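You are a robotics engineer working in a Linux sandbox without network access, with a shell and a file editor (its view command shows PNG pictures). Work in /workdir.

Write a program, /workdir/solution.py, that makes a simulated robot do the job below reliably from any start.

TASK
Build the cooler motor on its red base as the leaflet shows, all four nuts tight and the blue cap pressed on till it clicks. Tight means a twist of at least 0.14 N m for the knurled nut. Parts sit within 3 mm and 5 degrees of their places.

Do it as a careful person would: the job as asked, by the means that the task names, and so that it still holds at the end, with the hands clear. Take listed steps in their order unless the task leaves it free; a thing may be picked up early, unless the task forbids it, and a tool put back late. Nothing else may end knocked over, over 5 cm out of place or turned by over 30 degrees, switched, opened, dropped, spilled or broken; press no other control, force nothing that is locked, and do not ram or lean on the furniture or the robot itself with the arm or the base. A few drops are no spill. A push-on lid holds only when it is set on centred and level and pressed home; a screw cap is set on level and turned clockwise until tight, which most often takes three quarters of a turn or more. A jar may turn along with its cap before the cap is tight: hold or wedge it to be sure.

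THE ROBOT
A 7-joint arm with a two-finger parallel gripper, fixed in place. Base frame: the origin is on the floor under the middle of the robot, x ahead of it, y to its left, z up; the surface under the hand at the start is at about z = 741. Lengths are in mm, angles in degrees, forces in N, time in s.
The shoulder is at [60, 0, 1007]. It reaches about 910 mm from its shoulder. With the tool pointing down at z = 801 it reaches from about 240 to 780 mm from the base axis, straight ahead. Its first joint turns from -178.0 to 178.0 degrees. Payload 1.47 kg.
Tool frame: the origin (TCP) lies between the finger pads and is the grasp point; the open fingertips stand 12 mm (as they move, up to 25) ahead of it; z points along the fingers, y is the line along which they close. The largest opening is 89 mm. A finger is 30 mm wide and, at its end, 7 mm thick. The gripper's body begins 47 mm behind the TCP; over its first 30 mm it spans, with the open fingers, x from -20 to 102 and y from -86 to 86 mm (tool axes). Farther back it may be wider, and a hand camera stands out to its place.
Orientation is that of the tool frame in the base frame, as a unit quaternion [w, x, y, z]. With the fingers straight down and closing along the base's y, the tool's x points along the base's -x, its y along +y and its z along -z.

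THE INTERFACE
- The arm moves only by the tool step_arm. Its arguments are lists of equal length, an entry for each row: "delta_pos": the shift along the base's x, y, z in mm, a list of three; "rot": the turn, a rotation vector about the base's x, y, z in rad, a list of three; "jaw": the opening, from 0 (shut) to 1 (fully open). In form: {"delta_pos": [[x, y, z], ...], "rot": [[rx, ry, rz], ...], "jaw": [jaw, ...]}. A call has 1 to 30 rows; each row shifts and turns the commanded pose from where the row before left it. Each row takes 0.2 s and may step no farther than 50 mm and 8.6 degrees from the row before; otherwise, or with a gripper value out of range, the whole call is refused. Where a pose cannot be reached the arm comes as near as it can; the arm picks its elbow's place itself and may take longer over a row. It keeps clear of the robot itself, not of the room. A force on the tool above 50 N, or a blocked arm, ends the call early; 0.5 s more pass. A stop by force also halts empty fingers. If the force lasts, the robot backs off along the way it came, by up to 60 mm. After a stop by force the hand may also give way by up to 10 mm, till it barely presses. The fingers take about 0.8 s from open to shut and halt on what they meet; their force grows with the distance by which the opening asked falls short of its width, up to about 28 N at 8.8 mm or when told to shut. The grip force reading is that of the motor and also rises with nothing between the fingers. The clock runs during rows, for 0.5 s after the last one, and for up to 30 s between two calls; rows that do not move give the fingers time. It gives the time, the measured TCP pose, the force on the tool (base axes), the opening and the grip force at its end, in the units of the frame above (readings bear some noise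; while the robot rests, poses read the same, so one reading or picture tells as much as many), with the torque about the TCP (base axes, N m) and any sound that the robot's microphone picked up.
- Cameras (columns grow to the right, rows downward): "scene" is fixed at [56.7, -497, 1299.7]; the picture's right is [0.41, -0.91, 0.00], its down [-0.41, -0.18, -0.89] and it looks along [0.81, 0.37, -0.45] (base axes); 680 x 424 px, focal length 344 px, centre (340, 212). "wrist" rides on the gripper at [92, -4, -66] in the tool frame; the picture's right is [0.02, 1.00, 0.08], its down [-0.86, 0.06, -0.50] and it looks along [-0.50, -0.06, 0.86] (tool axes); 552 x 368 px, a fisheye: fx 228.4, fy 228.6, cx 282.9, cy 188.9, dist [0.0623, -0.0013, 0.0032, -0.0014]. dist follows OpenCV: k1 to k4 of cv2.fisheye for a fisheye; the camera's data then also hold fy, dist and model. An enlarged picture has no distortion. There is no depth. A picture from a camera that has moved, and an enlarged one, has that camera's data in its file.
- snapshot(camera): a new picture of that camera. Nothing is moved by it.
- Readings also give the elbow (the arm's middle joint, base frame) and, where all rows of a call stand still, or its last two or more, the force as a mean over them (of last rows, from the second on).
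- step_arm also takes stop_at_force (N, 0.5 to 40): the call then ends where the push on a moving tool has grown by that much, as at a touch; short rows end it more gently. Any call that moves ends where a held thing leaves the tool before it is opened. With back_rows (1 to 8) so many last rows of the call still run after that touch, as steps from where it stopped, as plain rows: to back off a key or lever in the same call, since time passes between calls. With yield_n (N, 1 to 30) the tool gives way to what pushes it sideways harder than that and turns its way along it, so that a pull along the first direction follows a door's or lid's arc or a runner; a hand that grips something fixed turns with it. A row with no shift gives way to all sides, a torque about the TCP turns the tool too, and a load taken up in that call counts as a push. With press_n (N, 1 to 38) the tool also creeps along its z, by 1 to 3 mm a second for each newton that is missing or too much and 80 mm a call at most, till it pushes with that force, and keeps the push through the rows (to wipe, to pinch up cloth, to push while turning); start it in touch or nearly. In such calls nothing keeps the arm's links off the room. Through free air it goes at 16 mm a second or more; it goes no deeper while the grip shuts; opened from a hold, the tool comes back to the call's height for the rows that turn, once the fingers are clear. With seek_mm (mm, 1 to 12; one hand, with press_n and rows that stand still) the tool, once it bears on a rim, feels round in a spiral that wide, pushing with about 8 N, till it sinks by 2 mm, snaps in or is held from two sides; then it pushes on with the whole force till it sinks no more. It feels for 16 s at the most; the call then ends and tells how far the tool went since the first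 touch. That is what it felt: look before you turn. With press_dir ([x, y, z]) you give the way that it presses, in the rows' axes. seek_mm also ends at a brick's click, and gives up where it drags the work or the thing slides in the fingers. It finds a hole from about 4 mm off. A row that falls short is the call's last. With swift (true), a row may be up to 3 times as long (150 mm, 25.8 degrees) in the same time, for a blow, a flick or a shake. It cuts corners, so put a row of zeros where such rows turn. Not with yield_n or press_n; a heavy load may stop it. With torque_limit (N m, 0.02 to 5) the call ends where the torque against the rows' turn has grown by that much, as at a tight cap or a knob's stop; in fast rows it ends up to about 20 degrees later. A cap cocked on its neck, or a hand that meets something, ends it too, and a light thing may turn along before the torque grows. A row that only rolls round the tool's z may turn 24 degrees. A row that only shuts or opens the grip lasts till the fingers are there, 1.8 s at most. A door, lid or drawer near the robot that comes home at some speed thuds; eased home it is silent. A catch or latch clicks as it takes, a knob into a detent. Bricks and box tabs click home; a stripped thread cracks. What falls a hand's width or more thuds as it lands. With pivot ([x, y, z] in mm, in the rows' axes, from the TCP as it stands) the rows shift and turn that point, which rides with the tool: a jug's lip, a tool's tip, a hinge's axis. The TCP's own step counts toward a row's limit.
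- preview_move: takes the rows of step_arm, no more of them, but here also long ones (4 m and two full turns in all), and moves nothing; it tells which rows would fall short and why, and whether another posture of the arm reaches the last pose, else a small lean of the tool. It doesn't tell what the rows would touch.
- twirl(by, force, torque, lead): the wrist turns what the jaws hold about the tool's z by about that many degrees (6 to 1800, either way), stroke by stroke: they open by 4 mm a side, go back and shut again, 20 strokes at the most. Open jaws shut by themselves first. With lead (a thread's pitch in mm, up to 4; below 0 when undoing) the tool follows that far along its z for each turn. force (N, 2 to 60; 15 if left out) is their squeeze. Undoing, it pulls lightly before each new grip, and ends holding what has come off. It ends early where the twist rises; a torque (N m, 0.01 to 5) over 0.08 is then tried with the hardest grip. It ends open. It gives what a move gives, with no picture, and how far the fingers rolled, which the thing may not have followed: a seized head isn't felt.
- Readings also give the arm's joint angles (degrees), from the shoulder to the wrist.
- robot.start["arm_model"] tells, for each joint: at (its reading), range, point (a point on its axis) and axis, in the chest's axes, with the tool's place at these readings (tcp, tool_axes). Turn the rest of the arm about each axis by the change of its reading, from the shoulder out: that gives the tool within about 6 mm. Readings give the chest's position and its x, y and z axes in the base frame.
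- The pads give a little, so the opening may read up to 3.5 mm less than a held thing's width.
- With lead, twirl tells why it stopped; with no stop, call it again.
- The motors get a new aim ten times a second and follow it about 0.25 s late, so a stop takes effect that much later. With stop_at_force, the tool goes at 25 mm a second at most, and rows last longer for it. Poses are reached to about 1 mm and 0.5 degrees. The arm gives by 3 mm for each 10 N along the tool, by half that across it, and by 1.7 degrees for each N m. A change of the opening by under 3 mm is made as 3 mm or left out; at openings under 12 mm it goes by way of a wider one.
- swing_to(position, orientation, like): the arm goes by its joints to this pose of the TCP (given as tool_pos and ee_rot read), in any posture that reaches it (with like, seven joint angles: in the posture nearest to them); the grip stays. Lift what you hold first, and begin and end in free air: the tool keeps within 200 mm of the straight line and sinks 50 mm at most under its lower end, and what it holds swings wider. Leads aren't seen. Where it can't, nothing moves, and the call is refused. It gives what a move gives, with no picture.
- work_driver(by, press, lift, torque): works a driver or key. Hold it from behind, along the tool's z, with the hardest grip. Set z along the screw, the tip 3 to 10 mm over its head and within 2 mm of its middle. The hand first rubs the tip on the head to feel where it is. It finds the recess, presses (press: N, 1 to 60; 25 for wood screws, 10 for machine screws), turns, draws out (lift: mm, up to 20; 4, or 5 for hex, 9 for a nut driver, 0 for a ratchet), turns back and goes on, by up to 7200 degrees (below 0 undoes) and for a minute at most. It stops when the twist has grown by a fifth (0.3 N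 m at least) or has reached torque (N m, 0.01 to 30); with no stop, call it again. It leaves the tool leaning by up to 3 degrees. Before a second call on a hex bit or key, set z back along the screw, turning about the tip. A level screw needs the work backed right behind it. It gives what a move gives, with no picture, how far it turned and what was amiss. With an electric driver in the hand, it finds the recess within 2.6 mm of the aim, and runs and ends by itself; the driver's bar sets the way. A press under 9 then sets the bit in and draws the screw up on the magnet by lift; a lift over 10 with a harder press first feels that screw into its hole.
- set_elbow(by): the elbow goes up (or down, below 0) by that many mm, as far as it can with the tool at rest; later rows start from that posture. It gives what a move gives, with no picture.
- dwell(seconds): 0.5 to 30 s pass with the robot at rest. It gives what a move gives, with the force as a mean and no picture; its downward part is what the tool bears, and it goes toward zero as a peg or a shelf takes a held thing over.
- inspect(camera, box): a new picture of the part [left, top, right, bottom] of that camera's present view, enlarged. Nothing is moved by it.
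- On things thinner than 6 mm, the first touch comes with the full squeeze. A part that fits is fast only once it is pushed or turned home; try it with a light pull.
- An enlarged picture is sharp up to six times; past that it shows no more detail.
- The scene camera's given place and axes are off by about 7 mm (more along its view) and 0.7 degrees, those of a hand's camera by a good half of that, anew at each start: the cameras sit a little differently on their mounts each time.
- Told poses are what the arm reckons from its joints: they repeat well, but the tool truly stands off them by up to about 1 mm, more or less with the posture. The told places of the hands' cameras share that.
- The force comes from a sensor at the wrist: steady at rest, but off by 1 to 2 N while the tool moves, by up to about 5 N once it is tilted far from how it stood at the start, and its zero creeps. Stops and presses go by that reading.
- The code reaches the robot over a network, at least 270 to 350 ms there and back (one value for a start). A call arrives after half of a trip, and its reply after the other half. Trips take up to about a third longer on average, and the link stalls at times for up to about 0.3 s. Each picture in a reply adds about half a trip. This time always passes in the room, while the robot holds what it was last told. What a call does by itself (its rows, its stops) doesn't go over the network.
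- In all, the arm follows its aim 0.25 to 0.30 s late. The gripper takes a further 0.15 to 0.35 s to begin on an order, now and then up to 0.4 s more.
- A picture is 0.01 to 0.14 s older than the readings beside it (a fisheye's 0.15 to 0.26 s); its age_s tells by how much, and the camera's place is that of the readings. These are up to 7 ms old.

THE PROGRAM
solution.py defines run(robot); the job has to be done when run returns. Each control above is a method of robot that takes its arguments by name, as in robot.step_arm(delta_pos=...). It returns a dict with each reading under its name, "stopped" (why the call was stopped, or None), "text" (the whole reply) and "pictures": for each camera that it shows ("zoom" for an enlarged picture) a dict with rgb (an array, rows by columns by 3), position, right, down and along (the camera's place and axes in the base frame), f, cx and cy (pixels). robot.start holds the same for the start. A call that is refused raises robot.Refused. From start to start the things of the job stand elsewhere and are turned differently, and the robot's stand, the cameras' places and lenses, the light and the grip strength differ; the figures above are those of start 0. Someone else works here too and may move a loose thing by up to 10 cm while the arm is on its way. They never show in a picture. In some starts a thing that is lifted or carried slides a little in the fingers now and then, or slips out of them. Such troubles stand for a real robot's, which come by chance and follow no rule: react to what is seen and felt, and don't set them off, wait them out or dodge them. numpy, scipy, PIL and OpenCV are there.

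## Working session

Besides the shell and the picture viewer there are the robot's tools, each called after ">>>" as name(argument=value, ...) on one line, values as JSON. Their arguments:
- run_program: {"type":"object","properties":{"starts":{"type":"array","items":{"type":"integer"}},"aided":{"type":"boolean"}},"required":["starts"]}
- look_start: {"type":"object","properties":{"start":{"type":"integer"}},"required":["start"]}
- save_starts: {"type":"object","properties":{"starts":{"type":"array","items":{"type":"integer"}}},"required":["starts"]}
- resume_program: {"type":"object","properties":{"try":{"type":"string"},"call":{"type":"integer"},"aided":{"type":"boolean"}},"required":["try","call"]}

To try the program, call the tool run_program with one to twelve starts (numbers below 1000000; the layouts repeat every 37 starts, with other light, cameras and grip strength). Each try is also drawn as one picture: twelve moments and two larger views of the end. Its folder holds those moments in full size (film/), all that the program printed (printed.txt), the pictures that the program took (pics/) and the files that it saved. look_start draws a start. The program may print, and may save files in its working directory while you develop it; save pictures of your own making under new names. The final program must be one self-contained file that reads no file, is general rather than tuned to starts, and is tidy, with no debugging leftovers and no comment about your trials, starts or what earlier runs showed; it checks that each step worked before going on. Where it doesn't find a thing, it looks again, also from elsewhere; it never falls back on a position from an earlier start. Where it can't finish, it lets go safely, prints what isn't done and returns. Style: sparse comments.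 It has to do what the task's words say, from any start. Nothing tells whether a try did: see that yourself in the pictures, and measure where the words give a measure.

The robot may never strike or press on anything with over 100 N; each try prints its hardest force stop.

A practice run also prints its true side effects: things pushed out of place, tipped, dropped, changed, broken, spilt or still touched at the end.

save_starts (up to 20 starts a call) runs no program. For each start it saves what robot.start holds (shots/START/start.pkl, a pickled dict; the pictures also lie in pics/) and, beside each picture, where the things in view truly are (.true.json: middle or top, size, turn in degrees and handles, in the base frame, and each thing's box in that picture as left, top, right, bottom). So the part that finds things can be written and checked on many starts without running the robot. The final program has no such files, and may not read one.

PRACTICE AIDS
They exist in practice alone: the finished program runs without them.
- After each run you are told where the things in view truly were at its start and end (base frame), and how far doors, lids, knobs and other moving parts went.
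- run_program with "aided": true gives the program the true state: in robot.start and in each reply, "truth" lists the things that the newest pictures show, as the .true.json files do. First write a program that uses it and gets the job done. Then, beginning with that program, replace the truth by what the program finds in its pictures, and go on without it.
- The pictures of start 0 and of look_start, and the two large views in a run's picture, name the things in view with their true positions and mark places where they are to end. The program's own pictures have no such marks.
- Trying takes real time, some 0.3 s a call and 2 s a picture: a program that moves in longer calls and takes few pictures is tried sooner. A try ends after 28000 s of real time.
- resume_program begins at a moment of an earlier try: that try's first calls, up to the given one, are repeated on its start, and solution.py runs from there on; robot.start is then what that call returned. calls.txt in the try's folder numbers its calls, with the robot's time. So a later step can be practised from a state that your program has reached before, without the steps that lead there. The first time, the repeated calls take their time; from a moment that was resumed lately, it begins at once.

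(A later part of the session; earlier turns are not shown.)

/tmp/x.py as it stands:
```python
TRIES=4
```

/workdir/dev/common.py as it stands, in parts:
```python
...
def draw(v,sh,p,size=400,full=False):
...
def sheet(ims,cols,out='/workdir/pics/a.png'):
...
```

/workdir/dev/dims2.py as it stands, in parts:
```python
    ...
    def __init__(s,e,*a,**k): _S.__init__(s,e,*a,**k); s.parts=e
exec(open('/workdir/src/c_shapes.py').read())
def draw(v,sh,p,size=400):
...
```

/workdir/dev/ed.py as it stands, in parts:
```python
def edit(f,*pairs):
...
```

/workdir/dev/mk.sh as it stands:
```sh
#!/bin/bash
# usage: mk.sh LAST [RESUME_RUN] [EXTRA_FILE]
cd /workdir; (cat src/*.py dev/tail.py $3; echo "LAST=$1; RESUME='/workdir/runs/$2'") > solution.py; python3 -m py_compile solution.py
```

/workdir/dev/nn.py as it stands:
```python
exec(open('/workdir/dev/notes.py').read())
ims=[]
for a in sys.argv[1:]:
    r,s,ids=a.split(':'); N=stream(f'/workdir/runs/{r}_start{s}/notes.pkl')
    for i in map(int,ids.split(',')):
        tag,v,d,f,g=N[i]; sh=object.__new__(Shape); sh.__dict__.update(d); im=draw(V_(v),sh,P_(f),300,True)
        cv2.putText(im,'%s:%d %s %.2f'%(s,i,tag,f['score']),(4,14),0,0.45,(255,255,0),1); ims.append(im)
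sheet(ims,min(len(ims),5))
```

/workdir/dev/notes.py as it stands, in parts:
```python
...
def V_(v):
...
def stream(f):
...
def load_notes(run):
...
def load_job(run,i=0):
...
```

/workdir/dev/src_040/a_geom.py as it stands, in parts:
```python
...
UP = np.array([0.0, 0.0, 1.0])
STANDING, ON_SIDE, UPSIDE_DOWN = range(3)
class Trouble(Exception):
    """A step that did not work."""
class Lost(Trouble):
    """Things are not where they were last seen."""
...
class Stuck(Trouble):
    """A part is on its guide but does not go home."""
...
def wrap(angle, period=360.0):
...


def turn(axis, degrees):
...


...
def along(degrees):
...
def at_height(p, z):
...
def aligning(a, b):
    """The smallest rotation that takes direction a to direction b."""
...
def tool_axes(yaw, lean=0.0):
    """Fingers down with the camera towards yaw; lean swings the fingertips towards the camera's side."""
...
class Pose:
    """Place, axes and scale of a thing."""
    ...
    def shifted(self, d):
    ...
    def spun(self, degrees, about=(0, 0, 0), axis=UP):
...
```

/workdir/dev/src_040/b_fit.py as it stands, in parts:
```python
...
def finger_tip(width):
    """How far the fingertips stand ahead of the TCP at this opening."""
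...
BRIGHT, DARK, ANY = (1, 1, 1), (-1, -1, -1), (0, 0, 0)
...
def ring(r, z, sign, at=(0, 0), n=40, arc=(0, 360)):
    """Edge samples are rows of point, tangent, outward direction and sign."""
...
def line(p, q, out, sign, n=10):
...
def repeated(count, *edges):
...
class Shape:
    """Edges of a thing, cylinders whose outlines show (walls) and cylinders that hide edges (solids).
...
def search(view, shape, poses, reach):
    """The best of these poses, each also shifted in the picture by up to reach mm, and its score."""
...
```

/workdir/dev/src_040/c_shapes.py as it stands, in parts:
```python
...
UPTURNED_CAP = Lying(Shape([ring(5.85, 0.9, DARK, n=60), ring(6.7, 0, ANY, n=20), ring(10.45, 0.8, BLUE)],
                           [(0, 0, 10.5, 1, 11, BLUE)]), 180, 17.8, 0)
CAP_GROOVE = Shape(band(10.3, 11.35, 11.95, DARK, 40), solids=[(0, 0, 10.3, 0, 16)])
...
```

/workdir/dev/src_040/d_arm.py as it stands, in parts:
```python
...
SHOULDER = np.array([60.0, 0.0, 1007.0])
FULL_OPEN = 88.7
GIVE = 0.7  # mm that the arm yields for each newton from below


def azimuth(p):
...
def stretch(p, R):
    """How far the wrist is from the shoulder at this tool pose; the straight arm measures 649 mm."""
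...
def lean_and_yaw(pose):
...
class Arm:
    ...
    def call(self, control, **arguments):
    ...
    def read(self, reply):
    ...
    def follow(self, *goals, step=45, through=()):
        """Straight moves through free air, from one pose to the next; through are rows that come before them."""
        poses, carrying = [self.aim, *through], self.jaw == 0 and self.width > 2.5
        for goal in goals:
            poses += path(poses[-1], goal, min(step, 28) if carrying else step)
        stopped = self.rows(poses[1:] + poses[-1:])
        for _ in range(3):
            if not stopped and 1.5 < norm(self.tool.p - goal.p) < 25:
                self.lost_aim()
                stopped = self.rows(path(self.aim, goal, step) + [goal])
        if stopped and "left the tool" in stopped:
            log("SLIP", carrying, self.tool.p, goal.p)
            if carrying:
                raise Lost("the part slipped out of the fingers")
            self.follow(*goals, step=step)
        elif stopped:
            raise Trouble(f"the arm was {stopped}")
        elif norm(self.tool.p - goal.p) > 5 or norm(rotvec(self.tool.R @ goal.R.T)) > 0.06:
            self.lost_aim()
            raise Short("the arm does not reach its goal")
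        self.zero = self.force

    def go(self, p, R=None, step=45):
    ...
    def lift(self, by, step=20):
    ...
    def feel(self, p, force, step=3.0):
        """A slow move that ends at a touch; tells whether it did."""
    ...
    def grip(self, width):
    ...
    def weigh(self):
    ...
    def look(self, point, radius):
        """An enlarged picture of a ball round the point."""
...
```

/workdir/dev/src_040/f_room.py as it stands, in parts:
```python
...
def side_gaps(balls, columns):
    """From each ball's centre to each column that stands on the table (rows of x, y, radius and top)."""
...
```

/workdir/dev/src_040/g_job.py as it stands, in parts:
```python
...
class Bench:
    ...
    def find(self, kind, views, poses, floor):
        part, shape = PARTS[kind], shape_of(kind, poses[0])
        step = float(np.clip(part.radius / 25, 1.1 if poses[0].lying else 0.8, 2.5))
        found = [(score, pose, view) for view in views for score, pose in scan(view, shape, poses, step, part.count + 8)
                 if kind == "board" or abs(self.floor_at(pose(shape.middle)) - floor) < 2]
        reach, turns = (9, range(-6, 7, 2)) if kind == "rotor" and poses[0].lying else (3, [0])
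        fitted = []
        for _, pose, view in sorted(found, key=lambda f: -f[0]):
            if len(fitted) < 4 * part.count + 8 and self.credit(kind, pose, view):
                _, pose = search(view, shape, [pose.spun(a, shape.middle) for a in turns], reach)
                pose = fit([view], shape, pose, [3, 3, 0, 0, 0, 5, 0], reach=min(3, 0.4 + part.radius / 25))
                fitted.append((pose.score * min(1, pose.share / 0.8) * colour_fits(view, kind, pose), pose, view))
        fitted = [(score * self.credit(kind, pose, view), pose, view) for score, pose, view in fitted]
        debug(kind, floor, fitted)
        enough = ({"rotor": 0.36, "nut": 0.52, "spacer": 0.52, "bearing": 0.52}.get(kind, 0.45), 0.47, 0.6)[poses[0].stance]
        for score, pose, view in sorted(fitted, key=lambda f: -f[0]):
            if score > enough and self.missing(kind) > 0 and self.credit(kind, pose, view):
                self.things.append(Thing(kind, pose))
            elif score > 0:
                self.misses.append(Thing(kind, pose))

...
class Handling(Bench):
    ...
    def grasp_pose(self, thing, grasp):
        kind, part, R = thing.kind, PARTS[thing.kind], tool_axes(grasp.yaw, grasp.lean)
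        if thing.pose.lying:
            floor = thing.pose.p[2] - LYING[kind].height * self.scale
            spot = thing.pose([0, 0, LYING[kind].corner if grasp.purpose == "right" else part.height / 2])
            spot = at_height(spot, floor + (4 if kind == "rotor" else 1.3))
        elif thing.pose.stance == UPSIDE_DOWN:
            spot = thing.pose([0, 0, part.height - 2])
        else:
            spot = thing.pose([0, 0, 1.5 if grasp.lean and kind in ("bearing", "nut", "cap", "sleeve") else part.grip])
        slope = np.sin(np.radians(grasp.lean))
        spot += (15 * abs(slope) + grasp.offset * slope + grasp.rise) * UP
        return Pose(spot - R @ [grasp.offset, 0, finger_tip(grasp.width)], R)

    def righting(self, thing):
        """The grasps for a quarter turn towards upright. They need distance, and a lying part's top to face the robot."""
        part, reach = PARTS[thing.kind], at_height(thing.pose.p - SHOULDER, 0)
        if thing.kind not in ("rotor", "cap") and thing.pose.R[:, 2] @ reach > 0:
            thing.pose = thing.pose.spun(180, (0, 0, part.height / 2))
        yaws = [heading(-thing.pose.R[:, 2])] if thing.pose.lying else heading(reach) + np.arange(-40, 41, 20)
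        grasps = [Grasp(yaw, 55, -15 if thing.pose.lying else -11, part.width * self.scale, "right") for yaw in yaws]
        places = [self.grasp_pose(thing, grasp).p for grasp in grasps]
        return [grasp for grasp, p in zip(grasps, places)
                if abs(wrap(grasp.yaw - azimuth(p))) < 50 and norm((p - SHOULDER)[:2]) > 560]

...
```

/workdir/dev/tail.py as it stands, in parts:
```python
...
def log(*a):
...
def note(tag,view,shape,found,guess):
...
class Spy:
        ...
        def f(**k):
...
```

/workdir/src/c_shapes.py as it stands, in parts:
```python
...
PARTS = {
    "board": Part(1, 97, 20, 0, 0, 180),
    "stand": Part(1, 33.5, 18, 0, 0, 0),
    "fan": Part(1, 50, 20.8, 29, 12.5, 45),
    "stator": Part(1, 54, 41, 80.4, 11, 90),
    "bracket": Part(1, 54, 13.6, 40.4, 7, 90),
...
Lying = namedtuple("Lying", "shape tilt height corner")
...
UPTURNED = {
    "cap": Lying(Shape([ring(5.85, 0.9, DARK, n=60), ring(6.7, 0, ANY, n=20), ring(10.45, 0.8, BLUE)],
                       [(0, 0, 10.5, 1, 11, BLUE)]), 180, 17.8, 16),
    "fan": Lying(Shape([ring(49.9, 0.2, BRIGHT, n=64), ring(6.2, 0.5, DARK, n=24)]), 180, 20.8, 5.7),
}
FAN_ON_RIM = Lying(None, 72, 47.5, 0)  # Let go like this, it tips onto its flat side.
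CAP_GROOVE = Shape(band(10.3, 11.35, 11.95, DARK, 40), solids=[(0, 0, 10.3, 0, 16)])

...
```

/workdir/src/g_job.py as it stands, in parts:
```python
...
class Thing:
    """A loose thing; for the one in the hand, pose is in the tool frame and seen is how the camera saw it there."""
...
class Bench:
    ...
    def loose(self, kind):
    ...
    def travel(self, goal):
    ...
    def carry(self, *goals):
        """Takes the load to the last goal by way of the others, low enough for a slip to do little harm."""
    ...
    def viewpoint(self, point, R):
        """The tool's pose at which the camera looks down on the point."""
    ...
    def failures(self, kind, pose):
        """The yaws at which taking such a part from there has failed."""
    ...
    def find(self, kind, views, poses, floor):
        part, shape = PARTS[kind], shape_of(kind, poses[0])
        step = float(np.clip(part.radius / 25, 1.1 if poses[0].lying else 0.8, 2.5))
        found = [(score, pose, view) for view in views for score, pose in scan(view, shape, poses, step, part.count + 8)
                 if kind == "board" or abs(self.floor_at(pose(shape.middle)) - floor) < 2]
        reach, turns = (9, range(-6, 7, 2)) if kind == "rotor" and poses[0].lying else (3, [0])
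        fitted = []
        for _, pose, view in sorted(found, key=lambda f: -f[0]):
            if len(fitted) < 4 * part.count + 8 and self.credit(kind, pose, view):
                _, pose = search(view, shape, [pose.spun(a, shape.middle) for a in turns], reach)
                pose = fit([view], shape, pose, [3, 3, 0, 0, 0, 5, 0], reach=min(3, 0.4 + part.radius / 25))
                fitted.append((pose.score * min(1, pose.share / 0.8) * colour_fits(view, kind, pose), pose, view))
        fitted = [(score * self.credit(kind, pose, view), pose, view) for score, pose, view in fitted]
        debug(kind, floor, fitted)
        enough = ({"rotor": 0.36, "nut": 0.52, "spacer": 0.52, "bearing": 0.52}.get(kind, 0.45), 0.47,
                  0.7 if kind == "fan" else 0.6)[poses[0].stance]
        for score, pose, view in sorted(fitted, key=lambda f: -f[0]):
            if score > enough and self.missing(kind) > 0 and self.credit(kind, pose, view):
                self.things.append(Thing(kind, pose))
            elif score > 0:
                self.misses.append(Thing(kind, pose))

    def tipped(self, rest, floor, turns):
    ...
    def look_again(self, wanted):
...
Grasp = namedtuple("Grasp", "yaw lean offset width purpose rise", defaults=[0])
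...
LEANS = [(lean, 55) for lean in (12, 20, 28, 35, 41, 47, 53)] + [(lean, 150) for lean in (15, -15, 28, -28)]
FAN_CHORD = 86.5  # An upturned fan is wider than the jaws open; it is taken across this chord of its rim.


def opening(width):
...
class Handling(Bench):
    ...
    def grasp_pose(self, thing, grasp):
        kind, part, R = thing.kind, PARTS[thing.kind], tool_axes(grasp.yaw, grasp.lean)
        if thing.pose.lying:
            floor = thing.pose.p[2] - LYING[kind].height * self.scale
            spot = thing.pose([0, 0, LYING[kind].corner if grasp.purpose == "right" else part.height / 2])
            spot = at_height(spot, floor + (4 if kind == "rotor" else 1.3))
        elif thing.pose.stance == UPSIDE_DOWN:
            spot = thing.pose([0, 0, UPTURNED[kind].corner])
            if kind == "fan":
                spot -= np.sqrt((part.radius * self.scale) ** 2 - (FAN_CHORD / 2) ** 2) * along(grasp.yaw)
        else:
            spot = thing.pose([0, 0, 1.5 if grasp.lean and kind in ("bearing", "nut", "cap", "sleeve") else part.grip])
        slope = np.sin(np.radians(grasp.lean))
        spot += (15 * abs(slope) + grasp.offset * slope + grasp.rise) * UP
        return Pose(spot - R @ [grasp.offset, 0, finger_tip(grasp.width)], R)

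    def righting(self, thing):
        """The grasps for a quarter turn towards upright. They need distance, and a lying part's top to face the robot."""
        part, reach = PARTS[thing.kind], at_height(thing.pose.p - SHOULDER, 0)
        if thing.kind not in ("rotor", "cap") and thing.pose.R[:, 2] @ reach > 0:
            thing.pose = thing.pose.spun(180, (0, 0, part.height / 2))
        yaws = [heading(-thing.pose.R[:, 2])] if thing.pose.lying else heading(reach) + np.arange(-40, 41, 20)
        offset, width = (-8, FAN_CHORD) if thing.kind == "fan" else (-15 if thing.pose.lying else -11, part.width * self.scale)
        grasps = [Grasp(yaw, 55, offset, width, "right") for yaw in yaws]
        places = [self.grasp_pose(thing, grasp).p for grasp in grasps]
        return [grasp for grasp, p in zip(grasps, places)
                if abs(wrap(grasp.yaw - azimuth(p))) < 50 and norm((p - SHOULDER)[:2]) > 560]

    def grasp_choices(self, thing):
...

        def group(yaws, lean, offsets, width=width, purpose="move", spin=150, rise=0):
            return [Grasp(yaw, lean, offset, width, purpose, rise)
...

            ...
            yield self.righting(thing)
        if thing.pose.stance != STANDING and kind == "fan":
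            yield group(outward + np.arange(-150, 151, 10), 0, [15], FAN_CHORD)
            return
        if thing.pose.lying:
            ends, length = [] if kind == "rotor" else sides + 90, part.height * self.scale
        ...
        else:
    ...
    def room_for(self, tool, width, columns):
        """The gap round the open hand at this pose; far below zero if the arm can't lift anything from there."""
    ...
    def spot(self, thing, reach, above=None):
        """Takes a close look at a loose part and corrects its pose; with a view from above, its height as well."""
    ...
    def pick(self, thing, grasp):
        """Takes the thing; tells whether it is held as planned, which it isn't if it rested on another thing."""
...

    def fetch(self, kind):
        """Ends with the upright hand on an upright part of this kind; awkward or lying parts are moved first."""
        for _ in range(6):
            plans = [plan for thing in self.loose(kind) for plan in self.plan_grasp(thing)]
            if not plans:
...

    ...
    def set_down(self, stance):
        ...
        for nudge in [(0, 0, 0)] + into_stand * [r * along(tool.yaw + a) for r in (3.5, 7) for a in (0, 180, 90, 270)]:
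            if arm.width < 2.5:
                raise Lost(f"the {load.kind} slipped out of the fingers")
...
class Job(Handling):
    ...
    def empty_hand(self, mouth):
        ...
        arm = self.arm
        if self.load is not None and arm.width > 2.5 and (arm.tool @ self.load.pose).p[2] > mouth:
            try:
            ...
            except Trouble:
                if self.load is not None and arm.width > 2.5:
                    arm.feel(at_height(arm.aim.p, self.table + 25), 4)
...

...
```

```bash
cd /workdir && export OMP_NUM_THREADS=1 && grep -v -E "things|base score|shaft score" runs/041_start84/log.txt | cut -c1-170 | head -32; python3 dev/nn.py 041:84:4,5
```

```text
[1 0s 2013r] 13:25:58
[1 0s 2013r] resumed /workdir/runs/039_start84
[2 1338s 2014r] ===== fan None 99 MB
[5 1340s 2016r] TROUBLE no fan is found within reach
[29 1371s 2044r] ODD fan [ 678. -233.] level 11 tilt 180 from base [  20. -153.]
[29 1371s 2044r] pick fan [ 677.91 -233.39  751.44] 180 -0.692 55 -8 86.5 right 0
[32 1390s 2053r]   #6 spot fan score 0.80 share 1.00 d(tool) [-0.32 -0.42 -0.46] s 1.000 rot [-4.91 -0.01  3.44]
[37 1399s 2057r]   #7 spot fan score 0.76 share 1.00 d(tool) [0.43 0.   0.62] s 1.000 rot [ 0.02 -0.   -0.01]
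[37 1399s 2057r]    joint [ 0.42  0.01 -0.12] 0.606
[38 1401s 2059r] grip  0 79.9 27.6 [ 0.  -0.5  2.9] [ 4.83 -0.   31.18]
[39 1403s 2060r] TROUBLE the fingers did not close on the fan
[69 1455s 2108r]   #11 askew fan score 0.31 share 1.00 d(tool) [ 0.42 -0.03 -8.18] s 0.966 rot [ 0.37 -0.42 -0.68]
[69 1455s 2108r]   #12 askew fan score 0.31 share 1.00 d(tool) [ 0.42 -0.03 -8.18] s 0.966 rot [ 0.37 -0.42 -0.68]
[85 1485s 2128r] TROUBLE no fan is found within reach
[110 1523s 2160r] pick fan [ 682.72 -233.47  751.44] 180 -0.552 55 -8 86.5 right 0
[113 1541s 2168r]   #16 spot fan score 0.76 share 1.00 d(tool) [ 0.21 -0.11  0.3 ] s 1.000 rot [ 4.9   0.   -3.46]
[118 1550s 2173r]   #17 spot fan score 0.69 share 1.00 d(tool) [0.1  0.14 0.14] s 1.000 rot [ 0.  0. -0.]
[118 1550s 2173r]    joint [-0.18  0.08  0.27] 0.761
[119 1554s 2174r] grip  0 0.0 21.3 [0.4 0.  0.3] [ 4.16  0.   31.47]
[120 1556s 2175r] TROUBLE the fingers did not close on the fan
[120 1556s 2175r] Traceback (most recent call last):
  File "solution.py", line 2009, in run
    job.fit_part(name,k)
    ~~~~~~~~~~~~^^^^^^^^
  File "solution.py", line 1881, in fit_part
    self.fetch(step.kind)
    ~~~~~~~~~~^^^^^^^^^^^
  File "solution.py", line 1568, in fetch
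    purpose = grasp.purpose if self.pick(thing, grasp) else "move"
                               ~~~~~~~~~^^^^^^^^^^^^^^
  File "solution.py", line 1556, in pick
    raise Lost(f"the fingers did not close on the {kind}")
```

View /workdir/pics/a.png

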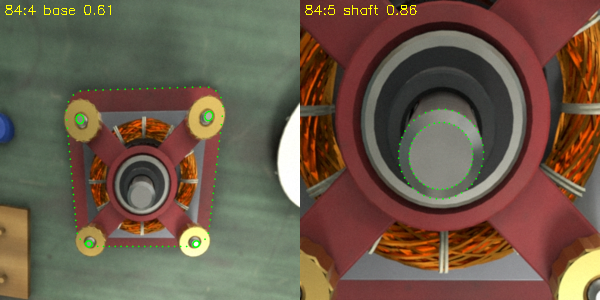

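```bash
cd /workdir && export OMP_NUM_THREADS=1 && cat > dev/fanx.py <<'E'
def fit_part(self,name,k):
    arm=self.arm; self.look_again('fan'); fan=self.loose('fan')[0]; r=50*self.scale
    for dyaw,lean,side in VARIANTS:
        yaw=azimuth(fan.middle)+dyaw; R=tool_axes(yaw,lean)
        arm.grip(FULL_OPEN); self.travel(self.viewpoint(fan.middle,tool_axes(yaw)))
        try: self.spot(fan,8)
        except Lost: self.spot(fan,60); self.spot(fan,8)
        d=np.sqrt(r*r-43.6**2)
        C=fan.pose([0,0,1.2])-side*d*along(yaw); tool=Pose(C-R@[15*side,0,finger_tip(88)-5],R)
        self.travel(tool.shifted(25*UP)); t=arm.feel(tool.p,5,4); w=[arm.grip(0)]; f=arm.force
        try:
            if w[0]>60:
                arm.weigh(); w.append(arm.width); arm.lift(25); w.append(arm.width); arm.read(arm.call('dwell',seconds=5)); w.append(arm.width)
                v=arm.look(fan.middle+25*UP,70); note('x',v,UPTURNED['fan'].shape,fan.pose.shifted(25*UP),fan.pose)
                arm.feel(tool.p,3,3)
        except Trouble as e: log('T',e)
        log('RESULT',dyaw,lean,side,t,w,f); arm.grip(FULL_OPEN); arm.lift(40)
    raise Stuck('end')
Job.fit_part=fit_part
VARIANTS=[(0,0,1),(8,0,1),(16,0,1),(0,0,-1),(8,-15,-1),(16,-15,-1),(0,-25,-1),(8,-25,-1)]
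E
dev/mk.sh 20 '039_start84' dev/fanx.py
```

```text
(no output)
```

>>> resume_program(try="039_start84", call=650, aided=true)

```text
start 84: the program ran to its end; ended at 1475 s after 70 calls; force stops 0; side effects: none; picture: runs/042_start84/film.png
truly, at the start (base frame, mm): motor base middle [657.0, -86.0, 782.0], turned -89.0 degrees; sealed bearing middle [797.0, -5.0, 736.0], turned -122.0 degrees; sealed bearing middle [773.0, 69.0, 736.0], turned -133.0 degrees; stud spacer middle [591.0, 149.0, 754.0], turned -80.0 degrees; stud spacer middle [566.0, 127.0, 754.0], turned 100.0 degrees; stud spacer middle [572.0, 104.0, 754.0], turned -164.0 degrees; stud spacer middle [576.0, 72.0, 754.0], turned -165.0 degrees; stud spacer middle [617.0, 173.0, 754.0], turned -5.0 degrees; stud spacer middle [617.0, 140.0, 754.0], turned 47.0 degrees; stud spacer middle [629.0, 91.0, 754.0], turned -15.0 degrees; stud spacer middle [602.0, 31.0, 754.0], turned 55.0 degrees; rewound stator middle [597.0, -225.0, 752.0], turned -63.0 degrees; motor rotor middle [448.0, -242.0, 795.0], turned 106.0 degrees; bearing bracket middle [737.0, -422.0, 738.0], turned -104.0 degrees; shaft sleeve middle [735.0, 135.0, 740.0], turned -73.0 degrees; cooling fan middle [749.0, -198.0, 742.0], turned -77.0 degrees
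truly, at the end (base frame, mm):
```

```bash
cd /workdir && grep -E "RESULT|\] T |Error|Lost|Short" runs/042_start84/log.txt | cut -c1-150
```

```text
[31 1392s 43r] RESULT 0 0 1 False [0.0] [0.  0.1 0.1]
[47 1425s 64r] RESULT 8 0 1 False [85.0, 85.0, 85.0, 84.2] [0.3 0.1 0.2]
[61 1455s 85r] RESULT 16 0 1 False [84.2, 84.2, 84.2, 83.9] [ 0.6 -0.1  0.1]
    raise Short("the arm does not reach its goal")
<run_path>.Short: the arm does not reach its goal
```

```bash
cd /workdir && export OMP_NUM_THREADS=1 && cat > /tmp/e.py <<'E'
exec(open('/workdir/dev/ed.py').read())
edit('c_shapes.py','180, 17.8, 16)','180, 17.8, 0)','180, 20.8, 5.7)','180, 20.8, 0)',
'Lying(None, 72, 47.5, 0)  # Let go like this, it tips onto its flat side.\n','''Lying(None, 45, 35.4, 0)  # Let go like this, it tips onto its flat side.
FAN_BLADES = Shape([ring(49.9, 0.2, BRIGHT, n=24),
                    repeated(8, *[line((49, k * 1.05, 4), (49, k * 1.05, 10.5), (0, k, 0), ANY, 6) for k in (1, -1)])],
                   solids=[(0, 0, 50, 0, 2.5)])
''')
edit('g_job.py',
'''            spot = thing.pose([0, 0, UPTURNED[kind].corner])
            if kind == "fan":
                spot -= np.sqrt((part.radius * self.scale) ** 2 - (FAN_CHORD / 2) ** 2) * along(grasp.yaw)
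''','''            spot = thing.pose([0, 0, part.height - 2])
''',
'''        offset, width = (-8, FAN_CHORD) if thing.kind == "fan" else (-15 if thing.pose.lying else -11, part.width * self.scale)
        grasps = [Grasp(yaw, 55, offset, width, "right") for yaw in yaws]
''','''        grasps = [Grasp(yaw, 55, -15 if thing.pose.lying else -11, part.width * self.scale, "right") for yaw in yaws]
''',
'''        if thing.pose.stance != STANDING and kind == "fan":
            yield group(outward + np.arange(-150, 151, 10), 0, [15], FAN_CHORD)
            return
''','',
'''FAN_CHORD = 86.5  # An upturned fan is wider than the jaws open; it is taken across this chord of its rim.
''','',
'''    def fetch(self, kind):''','''    def plan_pinch(self, fan, width):
        """The tool's pose for pinching an upturned fan's rim between two blades, and the bearing of the fingers."""
        outward, columns, plans = azimuth(fan.middle), self.columns(fan), []
        aside = along(outward + np.copysign(110, wrap(outward - azimuth(self.base.p))))
        self.travel(self.viewpoint(fan.middle + 240 * aside, tool_axes(outward)))
        view = self.arm.look(fan.middle, 62)
        _, blades = search(view, FAN_BLADES, [fan.pose.spun(a) for a in np.arange(0, 45, 0.75)], 4)
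        note("blades", view, FAN_BLADES, blades, fan.pose)
        for bearing in blades.yaw + np.arange(22.5, 360, 45):
            rim = fan.pose([0, 0, 2.5]) - PARTS["fan"].radius * self.scale * along(bearing)
            slope = turn(along(bearing - 90), 50)
            for side in (90, -90):
                tool = Pose(rim + slope @ ((opening(width) / 2 - 1) * along(bearing) + (finger_tip(width) - 10) * UP),
                            slope @ tool_axes(bearing + side))
                gap = self.room_for(tool, width, columns)
                cost = abs(wrap(bearing - outward)) / 15 + abs(lean_and_yaw(tool)[1]) / 40
                cost += sum(8 for yaw in self.failures("fan", fan.pose) if abs(wrap(yaw - bearing)) < 20)
                if gap > 1:
                    plans.append((min(gap, 8) - cost, tool, bearing))
        if not plans:
            raise Trouble("there is no room to turn the fan over")
        return max(plans, key=lambda plan: plan[0])[1:]

    def turn_over(self, fan):
        """An upturned fan is wider than the jaws open, so it is taken by the faces of its rim."""
        arm, width = self.arm, 13.5
        self.travel(self.viewpoint(fan.middle, tool_axes(azimuth(fan.middle))))
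        self.spot(fan, 8)
        tool, bearing = self.plan_pinch(fan, width)
        log("pinch", tool.p, bearing, lean_and_yaw(tool))
        self.refuted.append(("fan", fan.middle, bearing))
        arm.jaw, before = opening(width) / FULL_OPEN, fan.middle
        self.travel(tool.shifted(-25 * tool.R[:, 2]))
        self.spot(fan, 3)
        log("moved", fan.middle - before, arm.reply["joint angles"])
        arm.feel(tool.p, 4, 2.5)
        if arm.grip(0) < EMPTY:
            raise Lost("the fingers did not close on the fan")
        log("grip", arm.width, arm.force, arm.tool.p - tool.p)
        arm.go(arm.aim.p + 55 * UP + 15 * along(bearing), step=6)
        log("lifted", arm.width, arm.force)
        held = Pose((0, 0, finger_tip(0) + 40), aligning(UP, (0, -np.sign(tool.R[2, 1]), 0)), self.scale)
        self.things.remove(fan)
        self.load = Thing("fan", held)
        self.load.width, self.load.stance = width, UPSIDE_DOWN
        note("x", arm.look((arm.tool @ held).p, 70), FAN_BLADES, arm.tool @ held, arm.tool @ held)
        self.set_down(ON_SIDE)

    def fetch(self, kind):''',
'''        for _ in range(6):
            plans = [''','''        if kind == "fan" and any(fan.pose.stance == UPSIDE_DOWN for fan in self.loose(kind)):
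            self.turn_over(self.loose(kind)[0])
            self.look_again(kind)
        for _ in range(6):
            plans = [''',
'if arm.width < 2.5:','if arm.width < EMPTY:',
'arm.width > 2.5 and (arm','arm.width > EMPTY and (arm','and arm.width > 2.5:','and arm.width > EMPTY:')
edit('d_arm.py','FULL_OPEN = 88.7\n','FULL_OPEN = 88.7\nEMPTY = 1.0  # Jaws that shut further than this hold nothing.\n','self.width > 2.5','self.width > EMPTY')
E
python3 /tmp/e.py; grep -n "2\.5" src/d_arm.py; grep -h -B1 "did not close" runs/03*/log.txt | grep " grip " | awk '{print $(NF>0?6:6), $7}' | sort | uniq -c | sort -rn | head -8; dev/mk.sh 20 '039_start84' /tmp/x.py
```

```text
     16 0 0.0
      1 11.413 0.0
      1 0 3.2
```

>>> resume_program(try="039_start84", call=650, aided=true)

```text
start 84: the program ran to its end; ended at 1555 s after 121 calls; force stops 0; side effects: none; picture: runs/043_start84/film.png
truly, at the start (base frame, mm): motor base middle [657.0, -86.0, 782.0], turned -89.0 degrees; sealed bearing middle [797.0, -5.0, 736.0], turned -122.0 degrees; sealed bearing middle [773.0, 69.0, 736.0], turned -133.0 degrees; stud spacer middle [591.0, 149.0, 754.0], turned -80.0 degrees; stud spacer middle [566.0, 127.0, 754.0], turned 100.0 degrees; stud spacer middle [572.0, 104.0, 754.0], turned -164.0 degrees; stud spacer middle [576.0, 72.0, 754.0], turned -165.0 degrees; stud spacer middle [617.0, 173.0, 754.0], turned -5.0 degrees; stud spacer middle [617.0, 140.0, 754.0], turned 47.0 degrees; stud spacer middle [629.0, 91.0, 754.0], turned -15.0 degrees; stud spacer middle [602.0, 31.0, 754.0], turned 55.0 degrees; rewound stator middle [597.0, -225.0, 752.0], turned -63.0 degrees; motor rotor middle [448.0, -242.0, 795.0], turned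 106.0 degrees; bearing bracket middle [737.0, -422.0, 738.0], turned -104.0 degrees; shaft sleeve middle [735.0, 135.0, 740.0], turned -73.0 degrees; cooling fan middle [749.0, -198.0, 742.0], turned -77.0 degrees
truly, at the end (base frame, mm): motor base middle [656.0, -86.0, 782.0], turned -89.0 degrees; stud spacer middle [626.0, -117.0, 799.0], turned -167.0 degrees; stud spacer middle [625.0, -55.0, 799.0], turned 169.0 degrees; stud spacer middle [626.0, -117.0, 757.0], turned -122.0 degrees; stud spacer middle [687.0, -115.0, 799.0], turned 47.0 degrees; rewound stator middle [656.0, -86.0, 778.0], turned 1.0 degrees; motor rotor middle [656.0, -85.0, 812.0], turned 138.0 degrees; bearing bracket middle [656.0, -85.0, 819.0], turned -89.0 degrees; cooling fan middle [656.0, -85.0, 854.0], turned -44.0 degrees; knurled nut middle [625.0, -56.0, 823.0], turned 27.0 degrees; knurled nut middle [687.0, -116.0, 823.0], turned 43.0 degrees; knurled nut middle [626.0, -117.0, 823.0], turned 72.0 degrees; shaft cap middle [656.0, -85.0, 873.0], turned 179.0 degrees; peg board middle [596.0, 103.0, 741.0], turned -98.0 degrees; rotor block middle [447.0, -242.0, 740.0], turned -96.0 degrees
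```

```bash
cd /workdir && grep -v -E "things|base score|shaft score|push" runs/043_start84/log.txt | cut -c1-160 | head -32
```

```text
[1 0s 1r] 14:16:14
[1 0s 1r] resumed /workdir/runs/039_start84
[2 1338s 2r] ===== fan None 100 MB
[5 1340s 5r] TROUBLE no fan is found within reach
[29 1371s 36r] ODD fan [ 678. -233.] level 11 tilt 180 from base [  20. -153.]
[32 1388s 43r]   #6 spot fan score 0.87 share 1.00 d(tool) [-0.01 -0.13  0.  ] s 1.000 rot [-0.   -0.   -0.01]
[34 1391s 46r]   #7 blades score 0.00 share 0.00 d(tool) [-0.67 -1.32  0.  ] s 1.000 rot [ -0.05  -0.02 -24.  ]
[34 1391s 46r] pinch [ 624.02 -234.51  766.62] 1.507 (array([ 0.02, -0.87,  0.  ]), -88.49273995182179)
[37 1400s 50r]   #8 spot fan score 0.51 share 0.94 d(tool) [-0.15 -0.74  0.87] s 1.000 rot [0. 0. 0.]
[37 1400s 50r] moved [ 1.14  0.18 -0.  ] [-29.4, 29.6, 3.5, 117.8, 122.5, 23.6, -55.0]
[39 1405s 53r] grip 7.6 [0.  0.2 3.7] [ 0.38 -0.69  2.68]
[40 1409s 56r] lifted 3.2 [ 0.6 -0.4  0.1]
[41 1409s 57r]   #9 x score 0.00 share 0.00 d(tool) [0. 0. 0.] s 1.000 rot [0. 0. 0.]
[41 1409s 57r] carry [117 117 118 121 122 122 121 119 117 114 109 107 107]
[44 1421s 70r] set down [ 638.78 -256.34  765.55] [-0.11 -0.78  0.65] [48.4, 61.0, -67.6, 121.1, 125.2, 25.0, -159.7] [ 0.8 -0.8 -0.2]
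[67 1454s 99r] pick fan [ 635.69 -254.23  731.34] 0 349.441 0 0.0 28.026 fit 0
[70 1468s 107r]   #10 spot fan score 0.91 share 1.00 d(tool) [ 0.09 -0.56  0.  ] s 1.000 rot [0.   0.   0.04]
[74 1476s 111r]   #11 spot fan score 0.69 share 0.83 d(tool) [-0.12  0.21 -0.  ] s 1.000 rot [-0.   -0.   -0.02]
[74 1476s 111r]    joint [ 0.01  0.09 -0.15] 0.79
[75 1478s 112r] grip  0 26.6 27.8 [0.3 0.  0.3] [-0.01  0.01 37.11]
[76 1478s 113r]   #12 hand fan score 0.74 share 0.80 d(tool) [ 0.1  -0.17 -0.01] s 1.000 rot [ 0.02 -0.2  -0.01]
[76 1478s 113r] carry [147 149 193 193 193 193]
[78 1484s 119r]   #13 recheck score 0.38 share 1.00 d(tool) [-0.13  0.19  0.  ] s 1.000 rot [-0.   -0.   -0.14]
[79 1484s 120r]   #14 hand fan score 0.69 share 0.80 d(tool) [-0.05  0.01  0.06] s 1.000 rot [ 0.01 -0.02 -0.06]
[81 1488s 124r] down 142.3 142.028 [ 0.02 -0.06] [-0.2 -0.3  0.1]
[82 1490s 131r] down 122.3 122.058 [-0.12 -0.02] [-0.2 -0.1  0. ]
[83 1492s 138r] down 115.0 115.953 [0.28 0.08] [-0.5 -0.1  3. ]
[86 1496s 156r]   #15 fitted fan score 0.68 share 0.99 d(tool) [ 0.01 -0.46 -0.08] s 1.000 rot [-0.   -0.   -0.05]
[86 1496s 156r] seat 115.953 None 0.078 
[87 1498s 157r] ===== cap None 184 MB
[90 1500s 160r] pick cap [690.29  28.39 731.34] 0 42.579 0 0.0 20.681 fit 0
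[92 1505s 163r]   #18 spot cap score 0.78 share 1.00 d(tool) [ 0.15 -0.17 -0.  ] s 1.000 rot [-0. -0. -0.]
```

```bash
cd /workdir && export OMP_NUM_THREADS=1 && cp -r src dev/src_043 && cat > /tmp/t.py <<'E'
exec(open('/workdir/dev/notes.py').read())
def debug(kind,floor,fitted):
    if kind=='fan' and fitted: print('   ',fitted[0][1].stance,[(round(s,2),round(p.share,2),p.p[:2].round().tolist()) for s,p,v in sorted(fitted,key=lambda f:-f[0])[:3]])
def log(*a): pass
K=stream('/workdir/runs/041_start84/kept.pkl')
job=load_job('039_start84',18); views=[V_(v) for v in K[1][1]]
job.things=[t for t in job.things if t.kind!='fan']
job.find('fan',views,job.tipped(UPTURNED['fan'],job.table,[0]),job.table)
N=load_notes('043_start84'); tag,v,sh,f,g=N[7]
print([round(search(v,FAN_BLADES,[g.spun(a)],4)[0],2) for a in np.arange(0,45,1.5)])
sheet([draw(N[i][1],N[i][2],N[i][3],450,True) for i in (7,8,9)],3)
E
python3 /tmp/t.py
```

```text
    2 [(0.93, 1.0, [683.0, -234.0]), (0.92, 1.0, [683.0, -234.0]), (0.15, 1.0, [695.0, 97.0])]
[0.73, 0.73, 0.72, 0.72, 0.72, 0.73, 0.73, 0.73, 0.73, 0.74, 0.74, 0.74, 0.8, 0.82, 0.89, 0.9, 0.91, 0.9, 0.89, 0.84, 0.76, 0.75, 0.75, 0.74, 0.74, 0.71, 0.71, 0.7, 0.72, 0.72]
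```

View /workdir/pics/a.png

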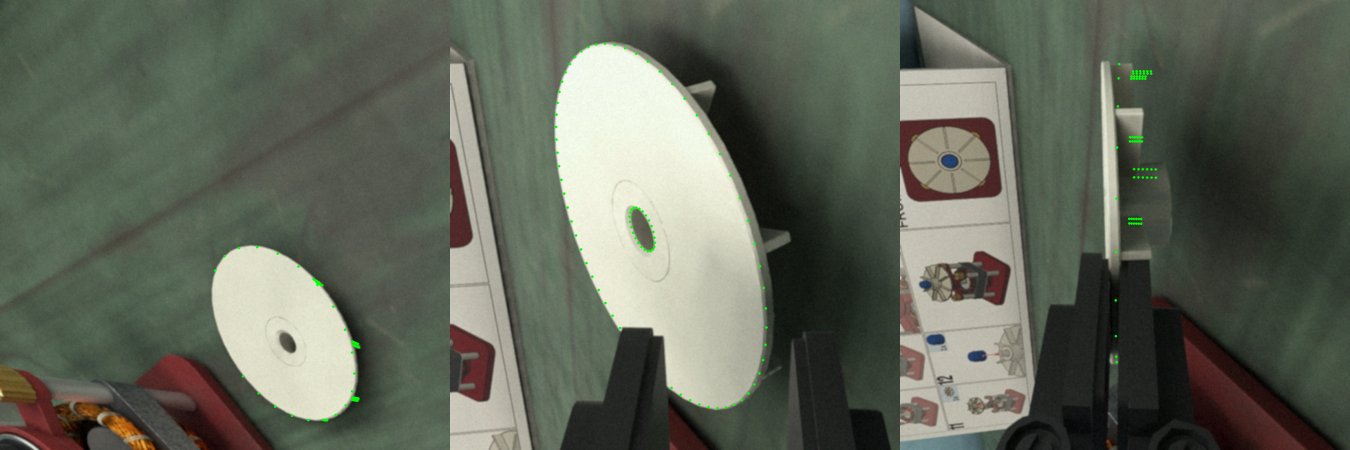

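```bash
cd /workdir && export OMP_NUM_THREADS=1 && cat > /tmp/e.py <<'E'
exec(open('/workdir/dev/ed.py').read())
edit('g_job.py',
'''0.45), 0.47,
                  0.7 if kind == "fan" else 0.6)[poses''','''0.45), 0.47, 0.6)[poses''',
'''        self.spot(fan, 8)
        tool, bearing''','''        self.spot(fan, 8)
        if fan.pose.score < 0.65:
            self.refuted.append(("fan", fan.middle, 180))
            raise Lost("the fan does not rest on its hub")
        tool, bearing''',
'arm.jaw, before = opening(width) / FULL_OPEN, fan.middle','arm.jaw = opening(width) / FULL_OPEN',
'''        log("moved", fan.middle - before, arm.reply["joint angles"])
''','',
'''        note("x", arm.look((arm.tool @ held).p, 70), FAN_BLADES, arm.tool @ held, arm.tool @ held)
''','')
E
python3 /tmp/e.py; sed "s/^QUOTA=.*/QUOTA={'bracket':1}/" dev/inj2.py > dev/inj3.py; cat >> dev/inj3.py <<'E'
_fetch2=Handling.fetch; FLIPS=[2]
def fetch2(self,kind):
    fans=self.loose('fan'); arm=self.arm
    if kind=='fan' and FLIPS[0]>0 and fans and fans[0].pose.tilt<4:
        FLIPS[0]-=1; fan=fans[0]; out=azimuth(fan.middle); cols=self.columns(fan); w=29*self.scale
        gs=[Grasp(out+wrap(fan.pose.yaw-out,45)+a,-25,12,w,'move',-6) for a in (-135,-90,-45,0,45,90,135) if abs(wrap(fan.pose.yaw-out,45)+a)<152]
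        g=max(gs,key=lambda g:self.room_for(self.grasp_pose(fan,g),w,cols)-stretch(self.grasp_pose(fan,g).p,self.grasp_pose(fan,g).R)/200)
        self.pick(fan,g); best=[]
        for a in range(-45,46,3):
            t=Pose(at_height(SHOULDER+740*along(a),self.table+85),tool_axes(a,80))
            best.append((min(self.room_for(t.shifted(-30*UP),w,cols),12)+min(side_gaps(np.array([t.p,t.p-60*along(a)]),cols).min(),110)/4-abs(a+25*(-1)**FLIPS[0])/100,a,t))
        t=max(best)[2]; log('FLIP',t.p,max(best)[0])
        try: self.carry(t); arm.feel(t.p-50*UP,2,2.5)
        except Trouble as e: log('flip trouble',e)
        arm.grip(70); self.load=None
        try: arm.go(arm.aim.p+80*UP,step=15)
        except Trouble: pass
        raise Lost('flipped')
    _fetch2(self,kind)
Handling.fetch=fetch2
E
dev/mk.sh 20 "" dev/inj3.py
```

```text
(no output)
```

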